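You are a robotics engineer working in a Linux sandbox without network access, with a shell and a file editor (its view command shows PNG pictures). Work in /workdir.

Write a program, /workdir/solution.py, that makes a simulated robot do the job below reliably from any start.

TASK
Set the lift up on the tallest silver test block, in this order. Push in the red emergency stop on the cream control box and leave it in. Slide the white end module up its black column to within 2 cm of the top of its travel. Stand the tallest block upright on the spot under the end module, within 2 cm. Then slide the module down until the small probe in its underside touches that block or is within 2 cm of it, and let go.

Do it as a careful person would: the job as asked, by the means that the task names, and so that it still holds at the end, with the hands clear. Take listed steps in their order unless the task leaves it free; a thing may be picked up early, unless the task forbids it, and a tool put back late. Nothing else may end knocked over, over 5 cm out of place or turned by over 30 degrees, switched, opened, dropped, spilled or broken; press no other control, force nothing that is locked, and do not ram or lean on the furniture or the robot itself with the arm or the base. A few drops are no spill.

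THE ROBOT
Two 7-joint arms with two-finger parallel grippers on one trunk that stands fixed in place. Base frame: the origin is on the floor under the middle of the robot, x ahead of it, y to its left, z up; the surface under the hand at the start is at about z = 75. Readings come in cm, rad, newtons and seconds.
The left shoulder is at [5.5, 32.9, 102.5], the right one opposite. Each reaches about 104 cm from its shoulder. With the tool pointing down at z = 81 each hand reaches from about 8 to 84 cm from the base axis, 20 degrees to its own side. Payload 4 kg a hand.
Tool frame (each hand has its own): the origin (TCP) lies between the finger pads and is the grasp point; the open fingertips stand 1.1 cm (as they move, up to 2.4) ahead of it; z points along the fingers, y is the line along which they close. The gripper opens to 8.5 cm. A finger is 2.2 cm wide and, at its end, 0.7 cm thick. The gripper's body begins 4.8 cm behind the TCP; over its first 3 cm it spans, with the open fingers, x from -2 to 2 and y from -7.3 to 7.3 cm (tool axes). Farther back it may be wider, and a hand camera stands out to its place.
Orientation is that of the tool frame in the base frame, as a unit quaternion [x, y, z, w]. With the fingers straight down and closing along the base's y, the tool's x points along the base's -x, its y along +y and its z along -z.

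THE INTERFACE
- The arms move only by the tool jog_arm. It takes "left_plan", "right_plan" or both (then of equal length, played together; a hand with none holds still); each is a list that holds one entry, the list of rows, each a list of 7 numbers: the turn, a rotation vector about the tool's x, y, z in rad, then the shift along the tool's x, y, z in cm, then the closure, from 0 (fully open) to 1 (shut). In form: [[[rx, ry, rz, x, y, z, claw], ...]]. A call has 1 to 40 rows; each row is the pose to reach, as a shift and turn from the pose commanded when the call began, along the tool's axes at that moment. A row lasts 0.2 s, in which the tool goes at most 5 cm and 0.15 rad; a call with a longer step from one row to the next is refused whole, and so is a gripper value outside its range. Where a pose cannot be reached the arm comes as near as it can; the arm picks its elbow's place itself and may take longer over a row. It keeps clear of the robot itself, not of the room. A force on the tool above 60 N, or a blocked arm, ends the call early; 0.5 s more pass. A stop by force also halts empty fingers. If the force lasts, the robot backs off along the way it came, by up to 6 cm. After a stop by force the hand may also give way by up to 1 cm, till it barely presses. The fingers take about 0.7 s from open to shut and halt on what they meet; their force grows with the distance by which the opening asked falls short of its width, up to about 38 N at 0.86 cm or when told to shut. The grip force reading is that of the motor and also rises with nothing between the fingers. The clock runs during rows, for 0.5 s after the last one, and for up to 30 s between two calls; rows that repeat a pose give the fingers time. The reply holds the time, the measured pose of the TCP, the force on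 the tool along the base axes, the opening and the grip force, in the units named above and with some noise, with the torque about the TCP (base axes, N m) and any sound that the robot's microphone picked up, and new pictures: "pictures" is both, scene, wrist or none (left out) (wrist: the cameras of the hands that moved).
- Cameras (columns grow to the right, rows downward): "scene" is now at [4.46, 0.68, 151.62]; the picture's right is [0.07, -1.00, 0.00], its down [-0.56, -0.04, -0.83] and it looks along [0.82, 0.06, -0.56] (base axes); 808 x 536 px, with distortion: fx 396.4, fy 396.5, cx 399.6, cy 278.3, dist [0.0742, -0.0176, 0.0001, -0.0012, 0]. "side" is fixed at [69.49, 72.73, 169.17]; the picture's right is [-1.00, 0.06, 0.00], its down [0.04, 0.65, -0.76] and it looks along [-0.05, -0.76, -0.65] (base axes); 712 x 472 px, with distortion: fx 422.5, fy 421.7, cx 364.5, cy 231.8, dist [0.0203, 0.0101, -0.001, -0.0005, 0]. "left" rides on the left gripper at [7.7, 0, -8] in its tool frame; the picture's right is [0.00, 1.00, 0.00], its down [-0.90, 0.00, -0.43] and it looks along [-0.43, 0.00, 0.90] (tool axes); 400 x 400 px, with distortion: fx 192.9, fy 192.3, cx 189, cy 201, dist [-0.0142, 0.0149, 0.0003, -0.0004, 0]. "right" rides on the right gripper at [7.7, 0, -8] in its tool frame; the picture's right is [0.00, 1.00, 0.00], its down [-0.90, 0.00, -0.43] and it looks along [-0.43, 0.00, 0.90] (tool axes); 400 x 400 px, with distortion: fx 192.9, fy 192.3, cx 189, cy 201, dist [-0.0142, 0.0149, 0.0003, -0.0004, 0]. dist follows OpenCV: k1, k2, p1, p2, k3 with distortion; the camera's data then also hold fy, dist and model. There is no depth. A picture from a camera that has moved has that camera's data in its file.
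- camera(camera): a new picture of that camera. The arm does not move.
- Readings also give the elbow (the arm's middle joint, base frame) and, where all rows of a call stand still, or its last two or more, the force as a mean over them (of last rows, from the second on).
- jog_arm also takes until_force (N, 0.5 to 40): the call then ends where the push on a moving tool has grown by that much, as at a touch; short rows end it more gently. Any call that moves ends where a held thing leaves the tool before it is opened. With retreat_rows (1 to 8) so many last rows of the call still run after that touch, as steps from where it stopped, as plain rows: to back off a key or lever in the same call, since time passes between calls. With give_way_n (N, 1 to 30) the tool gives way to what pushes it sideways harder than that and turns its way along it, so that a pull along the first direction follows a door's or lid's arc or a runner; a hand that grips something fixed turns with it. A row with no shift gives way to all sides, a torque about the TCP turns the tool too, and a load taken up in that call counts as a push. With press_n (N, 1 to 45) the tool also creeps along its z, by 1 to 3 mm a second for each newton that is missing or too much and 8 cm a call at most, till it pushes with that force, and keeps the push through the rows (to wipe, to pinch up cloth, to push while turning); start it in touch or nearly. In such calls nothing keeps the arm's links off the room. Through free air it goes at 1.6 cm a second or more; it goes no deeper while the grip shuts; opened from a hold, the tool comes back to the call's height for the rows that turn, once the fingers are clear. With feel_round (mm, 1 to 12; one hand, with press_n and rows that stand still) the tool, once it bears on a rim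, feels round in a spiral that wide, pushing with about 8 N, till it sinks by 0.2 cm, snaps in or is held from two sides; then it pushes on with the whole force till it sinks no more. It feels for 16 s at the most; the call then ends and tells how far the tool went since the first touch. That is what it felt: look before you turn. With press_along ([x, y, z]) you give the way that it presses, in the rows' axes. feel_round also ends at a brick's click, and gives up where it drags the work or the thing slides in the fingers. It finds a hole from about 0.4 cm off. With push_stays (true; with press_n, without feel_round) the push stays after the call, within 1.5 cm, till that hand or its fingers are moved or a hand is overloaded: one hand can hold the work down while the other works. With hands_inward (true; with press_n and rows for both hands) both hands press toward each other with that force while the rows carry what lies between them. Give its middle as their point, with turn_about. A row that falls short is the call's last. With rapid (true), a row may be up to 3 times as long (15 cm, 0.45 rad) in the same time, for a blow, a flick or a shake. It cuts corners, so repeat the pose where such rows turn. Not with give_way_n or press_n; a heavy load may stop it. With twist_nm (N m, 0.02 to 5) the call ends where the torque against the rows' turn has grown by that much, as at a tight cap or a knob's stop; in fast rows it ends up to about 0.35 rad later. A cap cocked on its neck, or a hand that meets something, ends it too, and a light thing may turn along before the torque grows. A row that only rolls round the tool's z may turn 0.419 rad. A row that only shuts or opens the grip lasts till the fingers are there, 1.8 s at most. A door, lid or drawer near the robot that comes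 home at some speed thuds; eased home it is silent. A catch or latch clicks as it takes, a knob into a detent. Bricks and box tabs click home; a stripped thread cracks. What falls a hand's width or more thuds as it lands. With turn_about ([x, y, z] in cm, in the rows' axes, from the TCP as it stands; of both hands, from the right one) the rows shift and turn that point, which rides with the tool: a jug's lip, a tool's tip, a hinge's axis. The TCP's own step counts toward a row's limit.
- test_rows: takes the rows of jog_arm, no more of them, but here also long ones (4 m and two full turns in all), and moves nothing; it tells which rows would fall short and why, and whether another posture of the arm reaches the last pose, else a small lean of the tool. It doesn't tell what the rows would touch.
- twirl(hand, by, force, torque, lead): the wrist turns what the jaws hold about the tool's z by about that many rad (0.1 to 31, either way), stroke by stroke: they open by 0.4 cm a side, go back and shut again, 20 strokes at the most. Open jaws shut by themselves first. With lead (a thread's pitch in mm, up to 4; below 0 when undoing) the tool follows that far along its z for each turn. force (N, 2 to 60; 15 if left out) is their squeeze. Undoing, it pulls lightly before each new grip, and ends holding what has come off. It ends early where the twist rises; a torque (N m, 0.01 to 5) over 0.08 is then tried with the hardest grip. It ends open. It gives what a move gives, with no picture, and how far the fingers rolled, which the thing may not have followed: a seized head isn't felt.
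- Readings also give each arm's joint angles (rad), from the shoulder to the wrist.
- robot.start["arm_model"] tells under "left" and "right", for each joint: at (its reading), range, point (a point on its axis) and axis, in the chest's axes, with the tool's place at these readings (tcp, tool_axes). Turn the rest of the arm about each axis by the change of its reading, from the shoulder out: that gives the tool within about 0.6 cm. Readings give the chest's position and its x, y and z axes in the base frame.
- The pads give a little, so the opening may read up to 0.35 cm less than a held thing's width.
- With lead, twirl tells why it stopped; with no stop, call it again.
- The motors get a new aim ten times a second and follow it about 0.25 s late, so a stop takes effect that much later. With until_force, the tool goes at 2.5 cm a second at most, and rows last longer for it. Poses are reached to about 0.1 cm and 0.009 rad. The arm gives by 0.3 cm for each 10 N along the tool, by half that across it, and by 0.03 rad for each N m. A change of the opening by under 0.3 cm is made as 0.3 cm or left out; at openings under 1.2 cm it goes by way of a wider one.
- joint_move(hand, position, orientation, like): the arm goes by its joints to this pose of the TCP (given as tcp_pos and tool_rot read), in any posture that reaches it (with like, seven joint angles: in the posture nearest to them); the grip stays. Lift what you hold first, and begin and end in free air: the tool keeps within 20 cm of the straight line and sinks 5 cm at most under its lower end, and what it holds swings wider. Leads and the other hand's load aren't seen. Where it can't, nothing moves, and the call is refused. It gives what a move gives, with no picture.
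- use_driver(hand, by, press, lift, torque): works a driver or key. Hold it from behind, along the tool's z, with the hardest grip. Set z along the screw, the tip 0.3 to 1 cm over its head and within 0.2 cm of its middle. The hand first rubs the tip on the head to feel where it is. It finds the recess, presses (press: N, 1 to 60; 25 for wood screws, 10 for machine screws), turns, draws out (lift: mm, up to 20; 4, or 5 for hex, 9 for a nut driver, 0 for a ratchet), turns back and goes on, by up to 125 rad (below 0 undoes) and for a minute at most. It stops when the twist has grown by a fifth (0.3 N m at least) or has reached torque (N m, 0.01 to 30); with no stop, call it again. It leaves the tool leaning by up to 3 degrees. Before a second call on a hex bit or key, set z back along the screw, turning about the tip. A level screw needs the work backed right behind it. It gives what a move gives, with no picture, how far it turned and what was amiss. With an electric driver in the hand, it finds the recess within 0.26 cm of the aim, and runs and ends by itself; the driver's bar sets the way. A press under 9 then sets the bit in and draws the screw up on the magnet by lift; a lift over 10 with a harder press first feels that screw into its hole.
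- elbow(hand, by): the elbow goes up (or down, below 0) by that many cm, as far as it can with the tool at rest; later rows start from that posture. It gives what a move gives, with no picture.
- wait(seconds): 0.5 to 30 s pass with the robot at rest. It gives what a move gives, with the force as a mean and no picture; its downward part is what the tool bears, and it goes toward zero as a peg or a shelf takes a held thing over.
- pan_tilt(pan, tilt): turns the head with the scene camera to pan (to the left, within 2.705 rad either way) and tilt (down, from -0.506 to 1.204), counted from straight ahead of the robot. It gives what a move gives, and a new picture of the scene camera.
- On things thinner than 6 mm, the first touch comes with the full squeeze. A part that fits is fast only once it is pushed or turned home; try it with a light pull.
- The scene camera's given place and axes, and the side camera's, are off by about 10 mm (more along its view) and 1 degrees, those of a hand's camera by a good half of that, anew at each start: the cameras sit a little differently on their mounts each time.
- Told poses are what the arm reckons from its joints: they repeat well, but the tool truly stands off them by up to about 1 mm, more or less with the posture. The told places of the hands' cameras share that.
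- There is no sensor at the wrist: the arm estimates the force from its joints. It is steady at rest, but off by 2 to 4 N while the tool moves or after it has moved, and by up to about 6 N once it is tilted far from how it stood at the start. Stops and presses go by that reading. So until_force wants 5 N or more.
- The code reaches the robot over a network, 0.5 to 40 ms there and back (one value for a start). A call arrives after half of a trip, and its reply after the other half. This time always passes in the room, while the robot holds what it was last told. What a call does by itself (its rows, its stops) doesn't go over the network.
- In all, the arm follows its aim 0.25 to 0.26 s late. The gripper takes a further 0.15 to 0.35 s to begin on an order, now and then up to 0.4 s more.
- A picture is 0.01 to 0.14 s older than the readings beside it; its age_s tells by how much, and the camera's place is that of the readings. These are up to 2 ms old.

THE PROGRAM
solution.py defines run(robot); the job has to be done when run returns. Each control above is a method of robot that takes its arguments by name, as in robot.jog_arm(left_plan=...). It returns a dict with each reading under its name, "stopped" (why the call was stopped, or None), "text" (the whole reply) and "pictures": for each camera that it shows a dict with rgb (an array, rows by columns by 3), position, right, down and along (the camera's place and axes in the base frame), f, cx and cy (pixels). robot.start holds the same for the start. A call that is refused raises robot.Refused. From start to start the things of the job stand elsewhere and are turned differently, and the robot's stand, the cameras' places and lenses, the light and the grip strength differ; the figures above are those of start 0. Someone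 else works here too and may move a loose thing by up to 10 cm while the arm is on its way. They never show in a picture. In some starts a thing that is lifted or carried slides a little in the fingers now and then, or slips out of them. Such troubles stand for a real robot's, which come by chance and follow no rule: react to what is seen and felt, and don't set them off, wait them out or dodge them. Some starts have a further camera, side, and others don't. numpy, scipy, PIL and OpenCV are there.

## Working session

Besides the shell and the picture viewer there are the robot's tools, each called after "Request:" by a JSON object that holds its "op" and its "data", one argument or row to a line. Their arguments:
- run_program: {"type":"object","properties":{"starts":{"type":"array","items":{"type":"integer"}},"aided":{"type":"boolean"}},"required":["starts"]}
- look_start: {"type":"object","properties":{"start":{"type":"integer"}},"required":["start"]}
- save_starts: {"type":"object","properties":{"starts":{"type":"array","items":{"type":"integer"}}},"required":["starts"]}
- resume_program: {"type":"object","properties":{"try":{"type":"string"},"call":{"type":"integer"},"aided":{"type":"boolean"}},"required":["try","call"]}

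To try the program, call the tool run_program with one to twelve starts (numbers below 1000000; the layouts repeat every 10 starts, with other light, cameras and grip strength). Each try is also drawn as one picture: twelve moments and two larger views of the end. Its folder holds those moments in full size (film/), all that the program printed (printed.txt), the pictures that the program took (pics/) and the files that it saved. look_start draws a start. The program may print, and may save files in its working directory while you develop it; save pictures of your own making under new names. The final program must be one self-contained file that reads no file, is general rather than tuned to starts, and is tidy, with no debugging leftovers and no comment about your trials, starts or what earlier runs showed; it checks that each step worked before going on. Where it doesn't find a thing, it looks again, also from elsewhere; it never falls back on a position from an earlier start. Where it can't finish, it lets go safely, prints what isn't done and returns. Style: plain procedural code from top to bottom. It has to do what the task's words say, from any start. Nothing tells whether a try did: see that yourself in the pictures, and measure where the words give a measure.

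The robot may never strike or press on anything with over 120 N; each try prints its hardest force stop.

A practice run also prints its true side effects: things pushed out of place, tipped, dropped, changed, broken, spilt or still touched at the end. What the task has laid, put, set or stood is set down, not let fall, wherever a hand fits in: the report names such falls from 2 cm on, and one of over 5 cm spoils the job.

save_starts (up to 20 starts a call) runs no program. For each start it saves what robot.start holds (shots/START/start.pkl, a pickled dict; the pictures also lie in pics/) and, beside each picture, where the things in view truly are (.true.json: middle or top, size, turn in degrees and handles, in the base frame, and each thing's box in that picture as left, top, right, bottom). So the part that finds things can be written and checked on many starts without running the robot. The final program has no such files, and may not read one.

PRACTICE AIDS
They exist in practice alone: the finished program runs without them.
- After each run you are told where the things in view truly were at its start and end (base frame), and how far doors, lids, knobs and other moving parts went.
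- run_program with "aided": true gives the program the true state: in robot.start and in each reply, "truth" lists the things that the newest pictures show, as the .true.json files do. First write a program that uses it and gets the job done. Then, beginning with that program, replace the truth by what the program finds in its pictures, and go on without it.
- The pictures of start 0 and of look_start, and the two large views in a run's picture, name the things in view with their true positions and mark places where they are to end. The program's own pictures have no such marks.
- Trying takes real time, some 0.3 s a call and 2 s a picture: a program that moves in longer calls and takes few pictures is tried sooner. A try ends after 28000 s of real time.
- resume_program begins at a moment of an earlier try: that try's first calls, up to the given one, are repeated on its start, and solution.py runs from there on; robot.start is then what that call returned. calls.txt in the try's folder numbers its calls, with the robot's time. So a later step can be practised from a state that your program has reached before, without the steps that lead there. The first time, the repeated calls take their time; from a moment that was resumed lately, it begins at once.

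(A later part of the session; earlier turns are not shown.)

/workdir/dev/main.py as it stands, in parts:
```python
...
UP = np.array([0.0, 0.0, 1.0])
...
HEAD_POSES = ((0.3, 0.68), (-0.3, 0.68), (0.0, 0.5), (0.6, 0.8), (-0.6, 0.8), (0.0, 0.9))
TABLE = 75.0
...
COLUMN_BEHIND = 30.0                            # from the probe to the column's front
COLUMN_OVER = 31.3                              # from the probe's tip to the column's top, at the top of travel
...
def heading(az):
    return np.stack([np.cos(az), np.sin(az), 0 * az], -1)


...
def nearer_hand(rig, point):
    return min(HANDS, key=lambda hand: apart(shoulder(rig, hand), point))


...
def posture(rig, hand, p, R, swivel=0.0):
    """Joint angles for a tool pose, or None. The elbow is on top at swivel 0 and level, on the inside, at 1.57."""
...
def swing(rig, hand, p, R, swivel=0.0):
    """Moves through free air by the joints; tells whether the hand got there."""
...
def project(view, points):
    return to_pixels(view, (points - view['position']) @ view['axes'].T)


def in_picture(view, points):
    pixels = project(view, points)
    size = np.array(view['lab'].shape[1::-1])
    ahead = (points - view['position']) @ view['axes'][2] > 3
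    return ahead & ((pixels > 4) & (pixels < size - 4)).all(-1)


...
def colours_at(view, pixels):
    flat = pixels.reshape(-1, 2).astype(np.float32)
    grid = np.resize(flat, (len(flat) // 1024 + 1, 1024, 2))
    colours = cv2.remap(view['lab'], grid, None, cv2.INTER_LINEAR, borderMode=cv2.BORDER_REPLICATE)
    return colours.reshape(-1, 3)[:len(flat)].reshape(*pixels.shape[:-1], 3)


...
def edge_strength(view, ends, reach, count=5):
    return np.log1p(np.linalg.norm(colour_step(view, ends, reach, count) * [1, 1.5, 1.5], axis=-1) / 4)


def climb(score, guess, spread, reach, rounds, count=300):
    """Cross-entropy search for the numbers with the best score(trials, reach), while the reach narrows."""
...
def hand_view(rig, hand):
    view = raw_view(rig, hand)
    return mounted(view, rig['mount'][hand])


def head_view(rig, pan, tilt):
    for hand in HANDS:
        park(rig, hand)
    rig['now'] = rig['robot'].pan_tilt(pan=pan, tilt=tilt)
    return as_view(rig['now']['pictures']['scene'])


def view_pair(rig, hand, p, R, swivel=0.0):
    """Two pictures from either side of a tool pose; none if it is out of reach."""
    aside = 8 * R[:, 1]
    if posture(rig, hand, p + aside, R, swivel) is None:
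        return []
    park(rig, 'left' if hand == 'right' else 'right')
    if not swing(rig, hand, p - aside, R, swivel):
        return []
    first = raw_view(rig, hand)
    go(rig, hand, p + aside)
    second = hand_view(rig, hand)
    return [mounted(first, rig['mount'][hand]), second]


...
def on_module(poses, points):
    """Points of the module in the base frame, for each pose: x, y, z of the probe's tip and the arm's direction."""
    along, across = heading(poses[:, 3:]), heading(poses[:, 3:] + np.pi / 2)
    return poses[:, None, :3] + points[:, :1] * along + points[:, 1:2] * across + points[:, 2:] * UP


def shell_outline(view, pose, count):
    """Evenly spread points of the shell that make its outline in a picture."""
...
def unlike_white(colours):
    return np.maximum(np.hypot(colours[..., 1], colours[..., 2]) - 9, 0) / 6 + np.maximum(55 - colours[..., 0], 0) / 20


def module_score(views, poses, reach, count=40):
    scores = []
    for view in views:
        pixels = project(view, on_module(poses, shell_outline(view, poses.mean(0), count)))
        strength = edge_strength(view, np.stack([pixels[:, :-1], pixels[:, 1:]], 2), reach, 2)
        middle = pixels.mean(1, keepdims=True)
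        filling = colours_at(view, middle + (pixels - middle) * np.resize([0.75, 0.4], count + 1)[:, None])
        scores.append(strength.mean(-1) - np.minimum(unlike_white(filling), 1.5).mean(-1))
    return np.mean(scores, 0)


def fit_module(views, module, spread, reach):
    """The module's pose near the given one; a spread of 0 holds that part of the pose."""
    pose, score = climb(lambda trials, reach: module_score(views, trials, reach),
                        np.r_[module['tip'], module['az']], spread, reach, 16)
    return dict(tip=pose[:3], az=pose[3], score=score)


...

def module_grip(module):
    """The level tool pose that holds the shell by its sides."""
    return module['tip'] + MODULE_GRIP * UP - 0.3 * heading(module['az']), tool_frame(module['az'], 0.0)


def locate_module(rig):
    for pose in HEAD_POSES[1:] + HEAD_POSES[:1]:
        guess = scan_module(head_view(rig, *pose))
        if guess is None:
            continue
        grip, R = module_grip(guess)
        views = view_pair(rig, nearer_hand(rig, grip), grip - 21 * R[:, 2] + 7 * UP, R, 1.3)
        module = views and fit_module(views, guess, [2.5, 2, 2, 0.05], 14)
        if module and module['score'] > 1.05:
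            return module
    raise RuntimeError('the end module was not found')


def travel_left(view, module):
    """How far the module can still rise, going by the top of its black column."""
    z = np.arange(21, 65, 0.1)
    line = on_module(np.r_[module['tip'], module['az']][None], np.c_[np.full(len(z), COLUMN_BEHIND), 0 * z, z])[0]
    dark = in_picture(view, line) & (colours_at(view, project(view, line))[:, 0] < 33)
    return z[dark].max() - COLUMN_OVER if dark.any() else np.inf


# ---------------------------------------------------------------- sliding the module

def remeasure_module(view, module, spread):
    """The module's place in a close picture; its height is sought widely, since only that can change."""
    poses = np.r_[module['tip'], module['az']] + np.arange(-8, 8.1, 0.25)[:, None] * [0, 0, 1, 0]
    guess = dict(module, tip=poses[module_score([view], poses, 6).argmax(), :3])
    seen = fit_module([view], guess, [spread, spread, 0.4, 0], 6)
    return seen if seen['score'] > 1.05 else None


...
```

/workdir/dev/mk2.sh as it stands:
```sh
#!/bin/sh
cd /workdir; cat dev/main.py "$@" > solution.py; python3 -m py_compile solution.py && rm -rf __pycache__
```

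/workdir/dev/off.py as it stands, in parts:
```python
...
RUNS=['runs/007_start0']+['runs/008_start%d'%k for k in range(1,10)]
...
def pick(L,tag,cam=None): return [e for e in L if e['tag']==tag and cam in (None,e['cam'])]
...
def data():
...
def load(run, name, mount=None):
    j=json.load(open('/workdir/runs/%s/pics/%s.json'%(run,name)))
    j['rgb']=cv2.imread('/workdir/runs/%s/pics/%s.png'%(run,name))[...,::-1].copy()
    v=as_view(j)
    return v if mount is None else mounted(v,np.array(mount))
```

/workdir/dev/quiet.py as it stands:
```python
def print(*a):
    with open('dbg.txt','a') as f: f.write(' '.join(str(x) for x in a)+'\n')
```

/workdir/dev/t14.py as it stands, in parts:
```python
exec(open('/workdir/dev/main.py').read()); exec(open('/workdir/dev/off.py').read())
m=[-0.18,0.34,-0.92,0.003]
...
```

```bash
cd /workdir; python3 - <<'EOF'
s=open('dev/main.py').read()
old=s[s.index('def fit_module(views'):s.index('def module_grip(')]
new='''def column_seen(view, poses, heights):
    """Whether a picture is black where the column stands for these poses, at these heights over the probe's tip."""
    line = on_module(poses, np.array([[COLUMN_BEHIND, 0, z] for z in heights]))
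    return in_picture(view, line) & (colours_at(view, project(view, line))[..., 0] < 33)


def fit_module(views, module, spread, reach):
    """The module near the given one: its tip goes by the shell's outline, its arm's direction by the column."""
    def score(tips, reach):
        return module_score(views, np.c_[tips, np.full(len(tips), module['az'])], reach)

    tip, fit = climb(score, module['tip'], spread, reach, 16)
    poses = np.r_[tip, module['az']] + np.arange(-0.5, 0.5, 0.005)[:, None] * [0, 0, 0, 1]
    black = np.mean([column_seen(view, poses, range(23, 29)) for view in views], axis=(0, 2)) > 0.7
    return dict(tip=tip, az=np.median(poses[black, 3]), score=fit) if black.any() else dict(module, score=0.0)


def scan_module(view):
    """The best fit of the shell anywhere over the bench, or None."""
    guesses = []
    for az in np.radians(np.arange(-40, 41, 5)):
        turn, distance, z = np.mgrid[-0.045:0.045:0.009, 55:115:4, TABLE + 3:TABLE + 40:1.5].reshape(3, -1)
        tips = view['position'] * [1, 1, 0] + distance[:, None] * heading(az + turn) + z[:, None] * UP
        axis = tips[:, None] + np.array([3, 8, 13, 18])[:, None] * UP
        white = (in_picture(view, axis) & (unlike_white(colours_at(view, project(view, axis))) < 0.4)).all(-1)
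        if white.any():
            poses = np.c_[tips, az + turn][white]
            score = module_score([view], poses, 4, 16)
            guesses.append(dict(tip=poses[score.argmax(), :3], az=poses[score.argmax(), 3], score=score.max()))
    guesses.sort(key=lambda guess: -guess['score'])
    fits = [fit_module([view], guess, [2, 0.7, 1.5], 4) for guess in guesses[:3]]
    return max((fit for fit in fits if fit['score'] > 1.35), key=lambda fit: fit['score'], default=None)


'''
s=s.replace(old,new)
s=s.replace("fit_module(views, guess, [2.5, 2, 2, 0.05], 14)","fit_module(views, guess, [2.5, 2, 2], 14)")
s=s.replace("fit_module([view], guess, [spread, spread, 0.4, 0], 6)","fit_module([view], guess, [spread, spread, 0.4], 6)")
old=s[s.index("    z = np.arange(21, 65, 0.1)"):s.index("# ---------------------------------------------------------------- sliding")]
new='''    heights = np.arange(21, 65, 0.1)
    black = column_seen(view, np.r_[module['tip'], module['az']][None], heights)[0]
    return heights[black].max() - COLUMN_OVER if black.any() else np.inf


'''
s=s.replace(old,new)
open('dev/main.py','w').write(s)
EOF
cat > dev/t15.py <<'EOF'
exec(open('/workdir/dev/off.py').read()); exec(open('/workdir/dev/main.py').read())
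DATA=data()
f=lambda s,tip: 'None' if s is None else '%s az%.1f s%.2f'%((s['tip']-tip).round(1),np.degrees(s['az'])+5.6,s['score'])
for r,L in DATA.items():
    o=r[-1]
    tipof=lambda e: np.array([*e['truth']['end module']['handles'][0][:2],81.86+e['truth']['end module']['now']])
    e=pick(L,'head')[1]; tip=tipof(e); g=scan_module(e['v']); o+=' H '+f(g,tip)
    s=fit_module([e['v'] for e in pick(L,'module')],g,[2.5,2,2],14); o+=' |P '+f(s,tip)
    e=pick(L,'module_near')[0]; s=remeasure_module(e['v'],s,.6); o+=' |N '+f(s,tip)
    e=pick(L,'top_near')[0]; tip=tipof(e); s=remeasure_module(e['v'],dict(s,tip=np.r_[s['tip'][:2],tip[2]+1]),.2); o+=' |T '+f(s,tip)+' %.1f'%travel_left(e['v'],s)
    print(o)
m=[-0.18,0.34,-0.92,0.003]
V=[load('009_start20',n,m) for n in ('028_right','030_right','033_right','053_right')]
tip=np.array([94.8,-6.5,83.86])
g=scan_module(load('009_start20','025_scene')); print(f(g,tip))
s=fit_module(V[:2],g,[2.5,2,2],14); print(f(s,tip))
s=remeasure_module(V[2],s,.6); print(f(s,tip))
s=remeasure_module(V[3],dict(s,tip=s['tip']+26*UP),.2); print(f(s,tip+26*UP),travel_left(V[3],s))
EOF
python3 dev/t15.py
```

```text
0 H [-0.6 -1.8 -0.8] az-1.0 s2.13 |P [-0.   0.2  0.4] az-1.1 s1.44 |N [0.1 0.  0.3] az-0.1 s1.42 |T [ 0.2 -0.   0.2] az-0.1 s1.38 0.3
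1 H [ 3.1 -1.6  0.7] az-0.1 s2.11 |P [-0.   0.4  0.3] az-0.6 s1.40 |N [0.1 0.1 0.1] az0.3 s1.46 |T [0.1 0.2 0.2] az0.3 s1.53 -0.1
2 H [ 1.1 -2.4 -0.4] az0.6 s2.14 |P [-0.1  0.4 -0.2] az-0.7 s1.47 |N [ 0.   0.1 -0. ] az0.3 s1.59 |T [0.  0.2 0. ] az0.9 s1.51 -0.4
3 H [-0.3  0.8  1.4] az0.5 s1.64 |P [-0.   0.4 -0.1] az-0.7 s1.31 |N [ 0.   0.2 -0.1] az0.0 s1.48 |T [-0.1  0.2 -0. ] az0.2 s1.36 -0.4
4 H [-0.3 -0.6  0.1] az1.2 s2.06 |P [-0.1  0.1  0.1] az-0.6 s1.52 |N [0.1 0.1 0.2] az0.2 s1.59 |T [0.1 0.  0.1] az0.1 s1.56 -0.1
5 H [-0.5 -0.6 -2.3] az-0.8 s2.08 |P [-0.   0.5  0.2] az-0.7 s1.58 |N [0.  0.1 0.2] az0.6 s1.66 |T [0.1 0.1 0.2] az0.4 s1.72 0.1
6 H [-0.6 -0.7  0.8] az0.9 s2.03 |P [0.2 0.5 0.5] az-0.5 s1.50 |N [ 0.1 -0.1  0.1] az0.1 s1.59 |T [0.2 0.  0.3] az0.2 s1.55 0.1
7 H [ 0.5  0.9 -0.8] az-0.2 s1.92 |P [0.1 0.3 0.1] az-0.5 s1.34 |N [0.  0.1 0.1] az0.3 s1.48 |T [0.  0.1 0.2] az0.2 s1.54 -0.1
8 H [2.  0.2 0.7] az0.9 s2.06 |P [-0.  -0.   0.2] az-0.7 s1.56 |N [0.1 0.  0.1] az0.2 s1.58 |T [ 0.1 -0.   0.2] az0.0 s1.60 0.0
9 H [-0.5  0.5 -2.6] az-0.1 s2.11 |P [-0.1  0.6  0.1] az-1.0 s1.28 |N [ 0.1  0.1 -0.2] az0.3 s1.44 |T [ 0.1  0.2 -0.2] az0.6 s1.51 -0.1
[-0.6  0.4 -1. ] az-0.6 s2.01
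[0.7 0.5 0. ] az0.1 s1.17
[0.1 0.2 0.1] az1.7 s1.26
[-0.   0.1  0.1] az1.5 s1.56 -0.19999999999985718
```

```bash
cd /workdir; cat > dev/t16.py <<'EOF'
exec(open('/workdir/dev/off.py').read()); exec(open('/workdir/dev/main.py').read())
DATA=data()
f=lambda s,tip: 'None' if s is None else '%s az%.1f s%.2f'%((s['tip']-tip).round(1),np.degrees(s['az'])+5.6,s['score'])
rng=np.random.default_rng(1)
for r,L in DATA.items():
    o=r[-1]
    tipof=lambda e: np.array([*e['truth']['end module']['handles'][0][:2],81.86+e['truth']['end module']['now']])
    for tag in ('module_front','top_front'):
        e=pick(L,tag)[0]; tip=tipof(e)
        if r==RUNS[0]: print(tag,e['v']['position']-tip, e['v']['axes'][2])
        for k in range(3):
            g=dict(tip=tip+rng.choice([-3,3],3),az=-0.098+rng.normal()*0.03)
            s=fit_module([e['v']],g,[2.5,2,2],14); o+=' |'+f(s,tip)
    print(o)
m=[-0.18,0.34,-0.92,0.003]
V=[load('009_start20',n,m) for n in ('028_right','030_right','033_right','053_right')]
tip=np.array([94.8,-6.5,83.86])
g=scan_module(load('009_start20','025_scene')); print(f(g,tip))
for v in V[:2]:
    s=fit_module([v],g,[2.5,2,2],14); print(f(s,tip))
EOF
python3 dev/t16.py
```

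```text
module_front [-24.79   2.15  26.15] [ 0.9  -0.09 -0.43]
top_front [-26.36   2.32  21.58] [ 0.9  -0.09 -0.43]
0 |[0.2 0.  0.4] az-0.0 s1.58 |[0.2 0.  0.4] az-0.0 s1.61 |[0.1 0.  0.4] az-0.0 s1.62 |[0.1 0.  0.4] az-0.1 s1.61 |[0.2 0.  0.3] az0.0 s1.60 |[0.1 0.  0.4] az0.0 s1.60
1 |[0.1 0.2 0.3] az0.3 s1.63 |[0.1 0.2 0.3] az0.3 s1.63 |[0.1 0.2 0.3] az0.3 s1.64 |[0.  0.2 0.2] az0.3 s1.61 |[0.  0.2 0.2] az0.3 s1.62 |[0.  0.2 0.2] az0.4 s1.62
2 |[-0.   0.2  0. ] az0.5 s1.66 |[-0.   0.2  0.1] az0.4 s1.66 |[ 0.   0.2 -0. ] az0.3 s1.65 |[ 0.1  0.3 -0.1] az0.9 s1.62 |[ 0.1  0.3 -0.1] az0.9 s1.63 |[ 0.1  0.3 -0.1] az0.8 s1.63
3 |[-0.   0.3 -0. ] az0.3 s1.50 |[-0.   0.3  0. ] az0.2 s1.49 |[-0.   0.3 -0. ] az0.2 s1.49 |[ 0.   0.2 -0.1] az-0.1 s1.49 |[ 0.   0.2 -0.1] az0.1 s1.50 |[ 0.1  0.2 -0.1] az0.3 s1.51
4 |[0.2 0.1 0.2] az-0.1 s1.73 |[0.2 0.1 0.2] az-0.1 s1.72 |[0.2 0.1 0.2] az0.0 s1.72 |[0.1 0.  0.1] az0.1 s1.71 |[0.1 0.  0.1] az0.2 s1.72 |[0.1 0.  0.1] az0.1 s1.71
5 |[0.1 0.2 0.3] az0.6 s1.74 |[0.1 0.2 0.3] az0.5 s1.74 |[0.1 0.2 0.3] az0.5 s1.73 |[0.  0.2 0.2] az0.6 s1.74 |[0.  0.2 0.3] az0.6 s1.74 |[0.  0.2 0.2] az0.6 s1.74
6 |[0.2 0.1 0.3] az0.3 s1.74 |[0.2 0.1 0.3] az0.2 s1.73 |[0.2 0.1 0.3] az0.2 s1.75 |[0.2 0.1 0.3] az0.3 s1.66 |[0.2 0.1 0.3] az0.3 s1.66 |[0.2 0.1 0.3] az0.2 s1.66
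7 |[-0.   0.1  0.2] az0.2 s1.60 |[-0.   0.1  0.2] az0.2 s1.60 |[-0.   0.1  0.2] az0.2 s1.60 |[-0.1  0.1  0.2] az0.2 s1.55 |[-0.   0.1  0.1] az0.2 s1.55 |[-0.   0.1  0.1] az0.3 s1.55
8 |[ 0.2 -0.   0.2] az0.0 s1.69 |[ 0.2 -0.1  0.2] az0.1 s1.74 |[ 0.1 -0.   0.3] az0.1 s1.72 |[ 0.1 -0.1  0.2] az0.1 s1.64 |[ 0.1 -0.1  0.2] az0.3 s1.64 |[ 0.1 -0.1  0.2] az0.1 s1.64
9 |[ 0.2  0.3 -0.1] az0.4 s1.50 |[ 0.2  0.3 -0.1] az0.3 s1.51 |[0.2 0.3 0. ] az0.3 s1.44 |[ 0.1  0.3 -0.1] az0.4 s1.65 |[ 0.1  0.3 -0.1] az0.4 s1.66 |[ 0.1  0.3 -0.1] az0.4 s1.66
[-0.6  0.4 -1. ] az-0.6 s2.01
[ 1.6  0.3 -0.2] az1.7 s1.16
[-0.1  0.3  0.2] az-1.0 s1.30
```

```bash
cd /workdir; python3 - <<'EOF'
s=open('dev/main.py').read()
old=s[s.index('def locate_module(rig)'):s.index('def travel_left(')]
new='''def locate_module(rig):
    """The module as the head finds it and a hand then measures it from in front."""
    for pose in HEAD_POSES[1:] + HEAD_POSES[:1]:
        guess = scan_module(head_view(rig, *pose))
        if guess is None:
            continue
        grip, R = module_grip(guess)
        hand = nearer_hand(rig, grip)
        if swing(rig, hand, grip - 19 * R[:, 2] + 5 * UP, R, 1.3):
            module = fit_module(hand_view(rig, hand), guess, [2.5, 2, 2], 14)
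            if module['score'] > 1.05:
                return module
    raise RuntimeError('the end module was not found')


'''
s=s.replace(old,new)
old=s[s.index('def module_score(views'):s.index('def column_seen(')]
new='''def module_score(view, poses, reach, count=40):
    pixels = project(view, on_module(poses, shell_outline(view, poses.mean(0), count)))
    strength = edge_strength(view, np.stack([pixels[:, :-1], pixels[:, 1:]], 2), reach, 2)
    middle = pixels.mean(1, keepdims=True)
    filling = colours_at(view, middle + (pixels - middle) * np.resize([0.75, 0.4], count + 1)[:, None])
    return strength.mean(-1) - np.minimum(unlike_white(filling), 1.5).mean(-1)


'''
s=s.replace(old,new)
s=s.replace("def fit_module(views, module","def fit_module(view, module").replace("return module_score(views, np.c_","return module_score(view, np.c_")
s=s.replace("black = np.mean([column_seen(view, poses, range(23, 29)) for view in views], axis=(0, 2)) > 0.7","black = column_seen(view, poses, range(23, 29)).mean(-1) > 0.7")
s=s.replace("module_score([view],","module_score(view,").replace("fit_module([view],","fit_module(view,")
s=s.replace('''def view_pair(rig, hand, p, R, swivel=0.0):''','''def view_pair(rig, hand, p, R):''').replace("if posture(rig, hand, p + aside, R, swivel) is None:","if posture(rig, hand, p + aside, R) is None:").replace("if not swing(rig, hand, p - aside, R, swivel):","if not swing(rig, hand, p - aside, R):")
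open('dev/main.py','w').write(s)
EOF
dev/mk2.sh dev/trace.py
```

```text
(no output)
```

Request:
{"op": "run_program", "data": {
  "starts": [20]
}}

```text
start 20: the program ran to its end; ended at 192 s after 85 calls; force stops 0; side effects: none; picture: runs/010_start20/film.png
truly, at the start (base frame, cm): emergency stop middle [70.1, 30.3, 81.5], slid to 0.0 (shut 0.0, open 0.7); end module middle [111.2, -8.1, 95.1], slid to 2.0 (shut 0.0, open 28.0); tall test block middle [66.8, -2.1, 80.5], turned -7.0 degrees; spot under the end module top [94.8, -6.5, 75.0], turned -90.0 degrees; network plug tab middle [33.4, -35.9, 77.0], turned to -0.0 degrees (shut 0.0, open 14.0); network plug middle [33.4, -35.8, 76.2], turned -174.0 degrees; laptop lid middle [36.5, -55.9, 78.5], turned to -0.0 degrees (shut -1.0, open 135.0); short test block middle [55.0, 50.0, 78.7], turned -93.0 degrees; speed dial middle [64.2, 29.7, 80.4], turned to 70.0 degrees (shut 0.0, open 70.0); down button middle [63.8, 37.3, 79.8], slid to -0.0 (shut 0.0, open 0.3); probe button middle [64.1, 34.0, 79.8], slid to -0.0 (shut 0.0, open 0.3); laptop middle [36.9, -55.8, 76.8], turned -84.0 degrees; usb stick middle [51.4, 18.3, 75.4], turned -20.0 degrees; power switch middle [64.2, 41.8, 79.8], turned to 20.0 degrees (shut 0.0, open 20.0); up button middle [66.6, 37.6, 79.8], slid to -0.0 (shut 0.0, open 0.3); cycle button middle [67.0, 34.3, 79.8], slid to -0.0 (shut 0.0, open 0.3)
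truly, at the end (base frame, cm): emergency stop middle [70.1, 30.3, 80.8], slid to 0.7 (shut 0.0, open 0.7); end module middle [111.2, -8.1, 98.3], slid to 5.24 (shut 0.0, open 28.0); tall test block middle [94.9, -6.3, 80.5], turned 17.0 degrees; spot under the end module top [94.8, -6.5, 75.0], turned -90.0 degrees; laptop lid middle [36.5, -55.9, 78.5], turned to -0.0 degrees (shut -1.0, open 135.0); short test block middle [55.0, 50.0, 78.7], turned -93.0 degrees; laptop middle [36.9, -55.8, 76.8], turned -84.0 degrees; middle test block middle [63.0, 51.5, 79.5], turned -88.0 degrees; power switch middle [64.2, 41.8, 79.8], turned to 20.0 degrees (shut 0.0, open 20.0); down button middle [63.8, 37.3, 79.8], slid to -0.0 (shut 0.0, open 0.3); network plug middle [33.4, -35.8, 76.2], turned -174.0 degrees; up button middle [66.6, 37.6, 79.8], slid to -0.0 (shut 0.0, open 0.3); probe button middle [64.1, 34.0, 79.8], slid to -0.0 (shut 0.0, open 0.3); cycle button middle [67.0, 34.3, 79.8], slid to -0.0 (shut 0.0, open 0.3); speed dial middle [64.2, 29.7, 80.4], turned to 70.0 degrees (shut 0.0, open 70.0)
truly, parts that move: emergency stop slides from 0 (shut) to 7 (open) mm: 0 at the start, 0 to 7 on the way, 7 at the end; end module slides from 0 (shut) to 280 (open) mm: 20 at the start, 20 to 280 on the way, 52.4 at the end; network plug tab turns from 0 (shut) to 14 (open) degrees: -0 at the start, -0 to -0 on the way, -0 at the end; laptop lid turns from -1 (shut) to 135 (open) degrees: -0 at the start, -0 to -0 on the way, -0 at the end; speed dial turns from 0 (shut) to 70 (open) degrees: 70 at the start, 70 to 70 on the way, 70 at the end; down button slides from 0 (shut) to 3 (open) mm: -0 at the start, -0 to -0 on the way, -0 at the end; probe button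 slides from 0 (shut) to 3 (open) mm: -0 at the start, -0 to -0 on the way, -0 at the end; power switch turns from 0 (shut) to 20 (open) degrees: 20 at the start, 20 to 20 on the way, 20 at the end
Done: the block stands 0.2 cm off the spot, and the probe is 0.8 cm over it.
```

```bash
cd /workdir; sed -n '20,200p' runs/010_start20/dbg.txt | grep -v fit_mount | cut -c1-230
```

```text
    jog( left [-0.0, 0.0, 11.0] {step=2.00}) -> True | t41.8 [70.08, 30.59, 100.35] F[-0.4, -0.1, -0.1] w0.0 q[0.03, 0.89, -0.03, 0.61, 0.02, 1.64, -0.0]  
    jog( left [0.0, 0.0, 0.0] {claw=0.00}) -> True | t43.5 [70.09, 30.6, 100.37] F[-0.3, -0.1, 0.3] w8.53 q[0.03, 0.89, -0.03, 0.61, 0.02, 1.64, -0.0]  
    swing( left [45.0, 52.0, 114.0] R(az-15,p55) ) -> True | t47.9 [45.0, 51.97, 114.02] F[2.0, 2.2, 0.7] w8.53 q[-0.77, 0.03, 0.06, 1.71, -0.59, 1.16, 1.26]  
fit_module(<view> {tip=[90.65, -6.0, 85.5] az=-0.04 score=2.24} [2 0.70 1.50] 4 ) -> {tip=[94.23, -6.14, 82.85] az=-0.11 score=2.01}
fit_module(<view> {tip=[102.58, -7.94, 78.0] az=-0.05 score=1.28} [2 0.70 1.50] 4 ) -> {tip=[94.85, -6.17, 82.52] az=-0.11 score=2.00}
fit_module(<view> {tip=[73.94, -13.31, 112.5] az=-0.15 score=1.25} [2 0.70 1.50] 4 ) -> {tip=[76.72, -13.58, 113.3] az=0.17 score=1.06}
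scan_module(<view> ) -> {tip=[94.23, -6.14, 82.85] az=-0.11 score=2.01}
    swing( right [75.05, -4.05, 100.95] R(az-6,p0) 1.30 ) -> True | t56.0 [75.02, -4.11, 100.95] F[-0.2, -0.8, 3.1] w8.53 q[1.37, 1.38, 1.32, 1.69, -0.86, -0.31, -0.52]  
fit_module(<view> {tip=[94.23, -6.14, 82.85] az=-0.11 score=2.01} [2.50 2 2] 14 ) -> {tip=[94.76, -6.23, 84.15] az=-0.09 score=1.67}
locate_module( ) -> {tip=[94.76, -6.23, 84.15] az=-0.09 score=1.67}
    swing( right [84.49, -5.34, 97.25] R(az-5,p0) 1.55 ) -> True | t59.4 [84.51, -5.39, 97.23] F[-0.5, -1.6, 3.1] w8.53 q[1.17, 1.64, 1.54, 1.43, -0.29, -0.18, -1.34]  
fit_module(<view> {tip=[94.76, -6.23, 84.15] az=-0.09 score=1.67} [0.60 0.60 0.40] 6 ) -> {tip=[94.74, -6.37, 84.11] az=-0.09 score=1.43}
    jog( right [2.96, -0.35, -0.02] None {step=1.50}) -> True | t60.5 [87.43, -5.68, 97.25] F[-0.8, -1.1, 2.2] w8.53 q[1.1, 1.64, 1.56, 1.32, -0.3, -0.14, -1.33]  
    jog( right [7.01, -0.66, -0.04] None {step=0.50 until_force=12}) -> True | t64.0 [94.48, -6.39, 97.17] F[0.0, -0.8, 2.6] w8.53 q[0.92, 1.67, 1.63, 1.02, -0.35, -0.02, -1.33]  
    jog( right [0.0, 0.0, 0.0] {claw=1.00}) -> True | t65.6 [94.46, -6.47, 97.21] F[-2.7, -0.8, 3.2] w6.97 q[0.92, 1.67, 1.63, 1.02, -0.35, -0.01, -1.34]  
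take_module( right {tip=[94.76, -6.23, 84.15] az=-0.09 score=1.67} 1.55 ) -> {tip=[94.74, -6.37, 84.11] az=-0.09 score=1.43}
    jog( right [0.0, 0.0, 3.0] {step=0.60}) -> True | t67.2 [94.48, -6.44, 100.11] F[-0.4, -5.3, -4.3] w6.97 q[0.92, 1.59, 1.57, 1.03, -0.3, -0.02, -1.28]  
    jog( right [0.0, 0.0, 3.0] {step=0.60}) -> True | t68.7 [94.47, -6.48, 103.16] F[0.6, -3.1, -3.2] w6.97 q[0.92, 1.52, 1.53, 1.03, -0.26, -0.02, -1.24]  
    jog( right [0.0, 0.0, 3.0] {step=0.60}) -> True | t70.2 [94.48, -6.47, 106.16] F[0.6, -2.8, -2.0] w6.97 q[0.92, 1.44, 1.48, 1.03, -0.23, -0.01, -1.19]  
    jog( right [0.0, 0.0, 3.0] {step=0.60}) -> True | t71.7 [94.47, -6.45, 109.1] F[0.5, -3.4, -3.0] w6.97 q[0.91, 1.38, 1.44, 1.01, -0.19, 0.0, -1.15]  
    jog( right [0.0, 0.0, 3.0] {step=0.60}) -> True | t73.2 [94.47, -6.45, 111.98] F[0.7, -1.3, -4.2] w6.97 q[0.9, 1.31, 1.41, 0.99, -0.16, 0.02, -1.11]  
    jog( right [0.0, 0.0, 3.0] {step=0.60}) -> True | t74.8 [94.46, -6.46, 114.95] F[1.8, -0.4, -2.3] w6.97 q[0.89, 1.25, 1.37, 0.96, -0.13, 0.05, -1.07]  
    jog( right [0.0, 0.0, 3.0] {step=0.60}) -> True | t76.3 [94.5, -6.45, 117.9] F[1.9, -1.3, -3.4] w6.97 q[0.87, 1.2, 1.33, 0.92, -0.1, 0.09, -1.02]  
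    jog( right [0.0, 0.0, 3.0] {step=0.60}) -> True | t77.8 [94.48, -6.48, 120.93] F[2.2, -2.6, -6.3] w6.97 q[0.85, 1.14, 1.28, 0.86, -0.08, 0.14, -0.98]  
    jog( right [0.0, 0.0, 3.0] {step=0.60}) -> True | t79.3 [94.53, -6.46, 123.41] F[0.6, -2.9, -10.3] w6.97 q[0.82, 1.09, 1.21, 0.8, 0.04, 0.2, -1.02]  
    jog( right [0.0, 0.0, 3.0] {step=0.60}) -> False | t81.4 [94.69, -6.47, 123.53] F[0.0, -2.0, -3.0] w6.97 q[0.8, 1.08, 1.16, 0.76, 0.05, 0.25, -0.98]  stopped in row 5 (right hand): the arm was blocked (hand on something outsid
    jog( right [0.0, 0.0, 0.0] {claw=0.00}) -> True | t83.5 [94.66, -6.46, 123.62] F[-0.5, -1.5, 3.2] w8.53 q[0.79, 1.07, 1.16, 0.76, 0.05, 0.24, -0.98]  
    jog( right [-9.96, 0.86, 0.0] {step=2.00}) -> True | t85.2 [84.75, -5.37, 123.84] F[0.8, -0.1, 2.5] w8.53 q[1.11, 0.99, 1.33, 1.21, 0.07, 0.09, -1.0]  
    jog( right [-8.97, 0.77, 0.0] {step=2.00}) -> True | t86.8 [75.73, -4.52, 124.15] F[-0.5, -0.1, 3.3] w8.53 q[1.38, 0.95, 1.49, 1.49, 0.06, 0.03, -1.0]  
fit_module(<view> {tip=[94.74, -6.37, 109.93] az=-0.09 score=1.43} [0.20 0.20 0.40] 6 ) -> {tip=[94.81, -6.33, 110.0] az=-0.09 score=1.65}
travel_left(<view> {tip=[94.81, -6.33, 110.0] az=-0.09 score=1.65} ) -> -0.30
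raise_module( ) -> {tip=[94.81, -6.33, 110.0] az=-0.09 score=1.65}
    swing( right [45.0, -52.0, 114.0] R(az15,p55) ) -> True | t94.7 [45.03, -52.0, 114.02] F[-0.6, 0.5, 1.3] w8.53 q[-0.62, 0.02, 0.21, 1.72, -0.59, 1.16, 1.26]  
square_tops(<view> [32 -62] [102.81 62] 84.50 5 ) -> [{top=[52.0, 48.0, 84.5] yaw=0.00 score=3.10} {top=[66.4, -2.4, 84.5] yaw=0.00 score=3.03} {top=[60.8, 50.4, 84.5] yaw=0.00 score=3.01} {top=[100.0, 55.6, 84.5] yaw=0.52 score=2
square_tops(<view> [32 -62] [102.81 62] 84.50 5 ) -> [{top=[52.0, 48.8, 84.5] yaw=0.00 score=3.24} {top=[66.4, -2.0, 84.5] yaw=0.00 score=3.03} {top=[61.2, 51.2, 84.5] yaw=0.00 score=2.97} {top=[92.4, 28.0, 84.5] yaw=0.79 score=2.
    swing( left [34.84, 51.38, 106.94] R(az19,p56) ) -> True | t100.7 [34.79, 51.38, 106.92] F[1.2, 1.1, 0.6] w8.53 q[-0.8, -0.29, 0.0, 2.19, -0.38, 0.74, 0.69]  
    jog( left [5.24, -15.14, 0.02] None ) -> True | t102.6 [40.03, 36.19, 106.97] F[0.6, 0.0, 1.3] w8.53 q[-0.92, -0.4, -0.65, 2.17, -0.27, 0.71, 0.05]  
square_tops(<view> [37.0, 33.8, 69.5] [67.0, 63.8, 99.5] 84.50 4 ) -> [{top=[62.6, 51.8, 84.5] yaw=0.00 score=3.50} {top=[53.8, 50.2, 84.5] yaw=0.00 score=3.01} {top=[63.8, 36.6, 84.5] yaw=0.26 score=2.51} {top=[57.4, 48.2, 84.5] 
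fit_block({top=[62.6, 51.8, 84.5] yaw=0.00 score=3.50} <arr> ) -> {top=[62.9, 51.63, 83.98] yaw=0.03 score=1.93}
fit_block({top=[53.8, 50.2, 84.5] yaw=0.00 score=3.01} <arr> ) -> {top=[54.98, 50.15, 82.4] yaw=-0.02 score=1.86}
fit_block({top=[63.8, 36.6, 84.5] yaw=0.26 score=2.51} <arr> ) -> {top=[67.12, 34.54, 80.09] yaw=0.19 score=0.88}
fit_block({top=[57.4, 48.2, 84.5] yaw=0.26 score=1.68} <arr> ) -> {top=[62.01, 47.39, 77.4] yaw=0.52 score=0.52}
    swing( left [45.0, 52.0, 114.0] R(az-15,p55) ) -> True | t107.1 [45.0, 52.05, 113.96] F[0.1, 0.7, 1.1] w8.53 q[-0.89, 0.03, -0.07, 1.7, -0.58, 1.16, 1.25]  
    swing( right [44.9, -4.36, 102.9] R(az27,p43) ) -> True | t115.8 [44.89, -4.31, 102.93] F[1.0, 0.9, 2.7] w8.53 q[0.61, 0.06, -0.17, 2.22, 1.29, 0.25, -1.49]  
    jog( right [7.27, -14.31, -0.03] None ) -> True | t118.7 [52.21, -18.73, 102.89] F[-0.3, 1.6, 1.6] w8.53 q[-0.94, 0.23, -1.25, 2.19, 0.38, 0.08, -0.1]  
square_tops(<view> [51.4, -17.4, 69.5] [81.4, 12.6, 99.5] 84.50 4 ) -> [{top=[68.2, -1.8, 84.5] yaw=0.00 score=3.35} {top=[64.2, -2.2, 84.5] yaw=0.52 score=1.65} {top=[61.8, -5.4, 84.5] yaw=0.79 score=1.18} {top=[61.4, -1.8, 84.5]
fit_block({top=[68.2, -1.8, 84.5] yaw=0.00 score=3.35} <arr> ) -> {top=[66.7, -1.86, 86.23] yaw=-0.11 score=1.84}
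fit_block({top=[64.2, -2.2, 84.5] yaw=0.52 score=1.65} <arr> ) -> {top=[66.06, -2.03, 81.6] yaw=0.65 score=0.44}
fit_block({top=[61.8, -5.4, 84.5] yaw=0.79 score=1.18} <arr> ) -> {top=[66.26, -5.44, 76.69] yaw=0.98 score=0.04}
fit_block({top=[61.4, -1.8, 84.5] yaw=0.52 score=1.05} <arr> ) -> {top=[66.13, -1.37, 76.39] yaw=0.23 score=0.39}
locate_tallest( [94.81, -6.33, 110.0] ) -> {top=[66.7, -1.86, 86.23] yaw=-0.11 score=1.84}
    swing( right [54.77, -0.58, 98.43] R(az-6,p30) 0.40 ) -> True | t125.5 [54.74, -0.61, 98.42] F[-0.4, -0.8, 1.6] w8.53 q[1.26, 0.56, 0.36, 1.93, -1.68, -0.71, 0.83]  
square_tops(<view> [51.7, -16.86, 71.23] [81.7, 13.14, 101.23] 86.23 4 ) -> [{top=[66.9, -2.06, 86.23] yaw=0.00 score=3.52} {top=[63.3, -1.66, 86.23] yaw=0.26 score=1.73} {top=[53.7, 7.14, 86.23] yaw=1.05 score=0.73} {top=[62.1, -
fit_block({top=[66.9, -2.06, 86.23] yaw=0.00 score=3.52} <arr> ) -> {top=[66.84, -1.97, 86.15] yaw=-0.13 score=1.85}
fit_block({top=[63.3, -1.66, 86.23] yaw=0.26 score=1.73} <arr> ) -> {top=[64.91, -1.82, 83.76] yaw=0.02 score=0.56}
fit_block({top=[53.7, 7.14, 86.23] yaw=1.05 score=0.73} <arr> ) -> {top=[53.44, 7.01, 86.54] yaw=0.85 score=0.28}
fit_block({top=[62.1, -4.46, 86.23] yaw=0.52 score=0.63} <arr> ) -> {top=[63.67, -5.0, 82.89] yaw=0.44 score=-0.05}
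    jog( right [5.66, -0.5, -12.32] R(az-8,p30) ) -> True | t127.3 [60.47, -1.11, 86.13] F[0.1, 0.1, 1.9] w8.53 q[1.15, 0.88, 0.38, 1.86, -1.37, -0.62, 0.4]  
square_tops(<view> [51.84, -16.97, 71.23] [81.84, 13.03, 101.23] 86.23 4 ) -> [{top=[66.64, -2.17, 86.23] yaw=0.00 score=3.64} {top=[81.04, 11.43, 86.23] yaw=1.05 score=2.72} {top=[78.24, 10.23, 86.23] yaw=1.31 score=2.12} {top=[7
fit_block({top=[66.64, -2.17, 86.23] yaw=0.00 score=3.64} [85.73, 85.98, 86.23, 86.48, 86.73] ) -> {top=[66.85, -2.11, 86.1] yaw=-0.13 score=1.88}
fit_block({top=[81.04, 11.43, 86.23] yaw=1.05 score=2.72} [85.73, 85.98, 86.23, 86.48, 86.73] ) -> {top=[79.73, 10.64, 86.88] yaw=0.83 score=0.77}
fit_block({top=[78.24, 10.23, 86.23] yaw=1.31 score=2.12} [85.73, 85.98, 86.23, 86.48, 86.73] ) -> {top=[83.97, 13.73, 83.27] yaw=1.26 score=0.25}
fit_block({top=[78.64, -15.37, 86.23] yaw=0.00 score=1.43} [85.73, 85.98, 86.23, 86.48, 86.73] ) -> {top=[83.1, -18.61, 83.95] yaw=0.04 score=0.25}
    jog( right [-0.06, -0.15, -0.08] R(az-8,p30) ) -> True | t128.2 [60.43, -1.21, 86.01] F[-0.1, -0.9, 1.6] w8.53 q[1.15, 0.88, 0.38, 1.86, -1.39, -0.62, 0.41]  
    jog( right [6.42, -0.9, -3.71] None {step=1.00 until_force=12}) -> True | t131.7 [66.83, -2.19, 82.24] F[-2.5, -0.9, 2.6] w8.53 q[1.03, 1.01, 0.39, 1.72, -1.29, -0.56, 0.36]  
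    jog( right [0.0, 0.0, 0.0] {claw=1.00}) -> True | t133.9 [66.83, -2.12, 82.33] F[-1.9, -0.8, 2.2] w3.59 q[1.03, 1.0, 0.39, 1.73, -1.26, -0.56, 0.34]  
take_block( right {top=[66.7, -1.86, 86.23] yaw=-0.11 score=1.84} ) -> [{top=[66.85, -2.11, 86.1] yaw=-0.13 score=1.88} True]
  held fit [[0.02, -0.01, 3.81, 0.03] 2.71]
held_top( right ) -> [66.85, -2.13, 86.14]
    jog( right [0.0, 0.0, 2.0] {step=0.50}) -> True | t135.3 [66.8, -2.14, 84.32] F[-0.6, -0.2, -1.7] w3.59 q[1.04, 0.96, 0.4, 1.74, -1.31, -0.55, 0.41]  
    jog( right [13.98, -2.1, 0.0] R(az5,p30) {step=1.50}) -> True | t137.8 [80.76, -4.2, 84.23] F[-0.5, -1.1, -2.5] w3.59 q[0.67, 1.03, 0.28, 1.48, -0.73, -0.37, 0.26]  
  held fit [[0.01, 0.01, 3.86, 0.01] 2.60]
held_top( right ) -> [80.77, -4.19, 88.09]
    jog( right [14.05, -2.14, 0.0] R(az17,p30) {step=1.50}) -> True | t141.2 [94.81, -6.39, 84.43] F[1.8, 1.5, -1.9] w3.59 q[0.27, 1.22, -0.05, 0.92, -0.28, -0.05, 0.32]  
  held fit [[-0.07, -0.27, 4.08, 0.06] 2.31]
held_top( right ) -> [94.82, -6.67, 88.51]
    jog( right [-0.0, -0.0, -2.68] {step=0.20 until_force=10}) -> True | t144.6 [94.88, -6.29, 82.34] F[-2.0, 0.7, 5.5] w3.59 q[0.26, 1.26, -0.06, 0.91, -0.26, -0.08, 0.32]  
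    jog( right [-0.0, -0.0, -0.59] {step=0.20 until_force=10}) -> True | t145.7 [94.92, -6.27, 82.31] F[-3.9, -0.2, 9.0] w3.59 q[0.26, 1.26, -0.07, 0.92, -0.26, -0.1, 0.32]  
    jog( right [0.0, 0.0, 0.0] {claw=0.00}) -> True | t149.3 [94.88, -6.28, 82.21] F[0.9, 0.8, 1.8] w8.53 q[0.27, 1.26, -0.05, 0.91, -0.27, -0.08, 0.32]  
    jog( right [-6.64, -1.99, 4.0] {step=2.00}) -> True | t150.9 [88.13, -8.38, 85.05] F[0.4, 0.6, 2.6] w8.53 q[0.22, 1.08, -0.14, 1.29, -0.21, -0.27, 0.31]  
carry_block( right {top=[66.85, -2.11, 86.1] yaw=-0.13 score=1.88} [94.81, -6.33, 110.0] ) -> {top=[94.82, -6.67, 86.1] yaw=0.29 score=1.88}
square_tops(<view> [79.82, -21.67, 71.1] [109.82, 8.33, 101.1] 86.10 4 ) -> [{top=[95.02, -6.07, 86.1] yaw=0.26 score=3.79} {top=[95.82, 7.93, 86.1] yaw=0.00 score=2.18} {top=[107.42, 4.33, 86.1] yaw=0.26 score=2.11} {top=[103.82,
fit_block({top=[95.02, -6.07, 86.1] yaw=0.26 score=3.79} [85.6, 85.85, 86.1, 86.35, 86.6] ) -> {top=[94.78, -6.29, 86.32] yaw=0.29 score=1.82}
fit_block({top=[95.82, 7.93, 86.1] yaw=0.00 score=2.18} [85.6, 85.85, 86.1, 86.35, 86.6] ) -> {top=[97.79, 10.45, 84.44] yaw=-0.37 score=0.86}
fit_block({top=[107.42, 4.33, 86.1] yaw=0.26 score=2.11} [85.6, 85.85, 86.1, 86.35, 86.6] ) -> {top=[112.13, 7.14, 84.2] yaw=0.37 score=0.69}
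fit_block({top=[103.82, 4.33, 86.1] yaw=0.79 score=1.85} [85.6, 85.85, 86.1, 86.35, 86.6] ) -> {top=[104.88, 4.74, 85.3] yaw=1.18 score=0.67}
    jog( right [-5.75, -1.73, 13.0] ) -> True | t152.8 [82.44, -10.11, 98.06] F[0.7, 0.5, 2.5] w8.53 q[0.23, 0.75, -0.1, 1.5, -0.25, -0.16, 0.3]  
place_block( {tip=[94.81, -6.33, 110.0] az=-0.09 score=1.65} ) -> {top=[94.78, -6.29, 86.32] yaw=0.29 score=1.82}
    swing( right [84.55, -5.44, 123.1] R(az-5,p0) 1.30 ) -> True | t157.8 [84.56, -5.46, 123.13] F[-1.5, -0.7, 2.7] w8.53 q[1.13, 1.03, 1.38, 1.27, -0.27, 0.01, -0.73]  
fit_module(<view> {tip=[94.81, -6.33, 110.0] az=-0.09 score=1.65} [0.60 0.60 0.40] 6 ) -> {tip=[94.81, -6.38, 109.98] az=-0.09 score=1.55}
    jog( right [2.98, -0.29, -0.05] None {step=1.50}) -> True | t158.9 [87.51, -5.78, 123.04] F[-0.3, -0.1, 3.5] w8.53 q[1.05, 1.05, 1.35, 1.16, -0.28, 0.04, -0.74]  
    jog( right [7.0, -0.57, 0.04] None {step=0.50 until_force=12}) -> True | t162.4 [94.53, -6.29, 123.04] F[-0.6, -0.4, 2.6] w8.53 q[0.84, 1.13, 1.32, 0.82, -0.31, 0.18, -0.77]  
    jog( right [0.0, 0.0, 0.0] {claw=1.00}) -> True | t164.2 [94.51, -6.32, 123.06] F[-2.2, -1.3, 5.5] w7.23 q[0.84, 1.13, 1.33, 0.82, -0.31, 0.18, -0.78]  
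take_module( right {tip=[94.81, -6.33, 110.0] az=-0.09 score=1.65} 1.30 ) -> {tip=[94.81, -6.38, 109.98] az=-0.09 score=1.55}
    jog( right [-0.0, -0.0, -23.16] {step=0.80 until_force=35}) -> True | t174.0 [94.48, -6.31, 100.67] F[-1.1, -0.1, 10.2] w7.23 q[0.92, 1.58, 1.57, 1.03, -0.56, -0.02, -1.03]  
    jog( right [-0.0, -0.0, -0.77] {step=0.30 until_force=35}) -> True | t175.2 [94.46, -6.3, 99.83] F[2.4, 1.7, 7.9] w7.23 q[0.92, 1.6, 1.58, 1.03, -0.57, -0.02, -1.04]  
    jog( right [0.0, 0.0, 0.0] {claw=0.00}) -> True | t177.1 [94.49, -6.31, 99.76] F[0.5, -0.8, 2.6] w8.53 q[0.92, 1.6, 1.58, 1.03, -0.57, -0.02, -1.04]  
    jog( right [-9.96, 0.86, 0.0] {step=2.00}) -> True | t178.8 [84.5, -5.43, 99.15] F[0.9, -0.3, 3.0] w8.53 q[1.17, 1.54, 1.46, 1.43, -0.52, -0.21, -1.0]  
    jog( right [-8.97, 0.77, 0.0] {step=2.00}) -> True | t180.4 [75.52, -4.75, 99.1] F[-0.3, -0.5, 1.8] w8.53 q[1.37, 1.51, 1.42, 1.71, -0.52, -0.29, -1.0]  
fit_module(<view> {tip=[94.81, -6.38, 87.23] az=-0.09 score=1.55} [0.20 0.20 0.40] 6 ) -> {tip=[94.92, -6.38, 87.11] az=-0.09 score=1.53}
lower_module( {tip=[94.81, -6.33, 110.0] az=-0.09 score=1.65} {top=[94.78, -6.29, 86.32] yaw=0.29 score=1.82} ) -> {tip=[94.92, -6.38, 87.11] az=-0.09 score=1.53}
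    swing( right [72.86, -4.4, 98.32] R(az-5,p10) 0.30 ) -> True | t185.2 [72.84, -4.44, 98.35] F[0.0, -0.1, 2.2] w8.53 q[0.9, 0.86, 0.3, 1.75, -0.99, -0.87, 0.31]  
stands_under( {tip=[94.92, -6.38, 87.11] az=-0.09 score=1.53} {top=[94.78, -6.29, 86.32] yaw=0.29 score=1.82} ) -> True
    swing( right [45.0, -52.0, 114.0] R(az15,p55) ) -> True | t191.9 [44.97, -51.97, 113.98] F[-0.9, -0.5, 0.4] w8.53 q[-0.64, 0.02, 0.19, 1.72, -0.6, 1.16, 1.27]  
```

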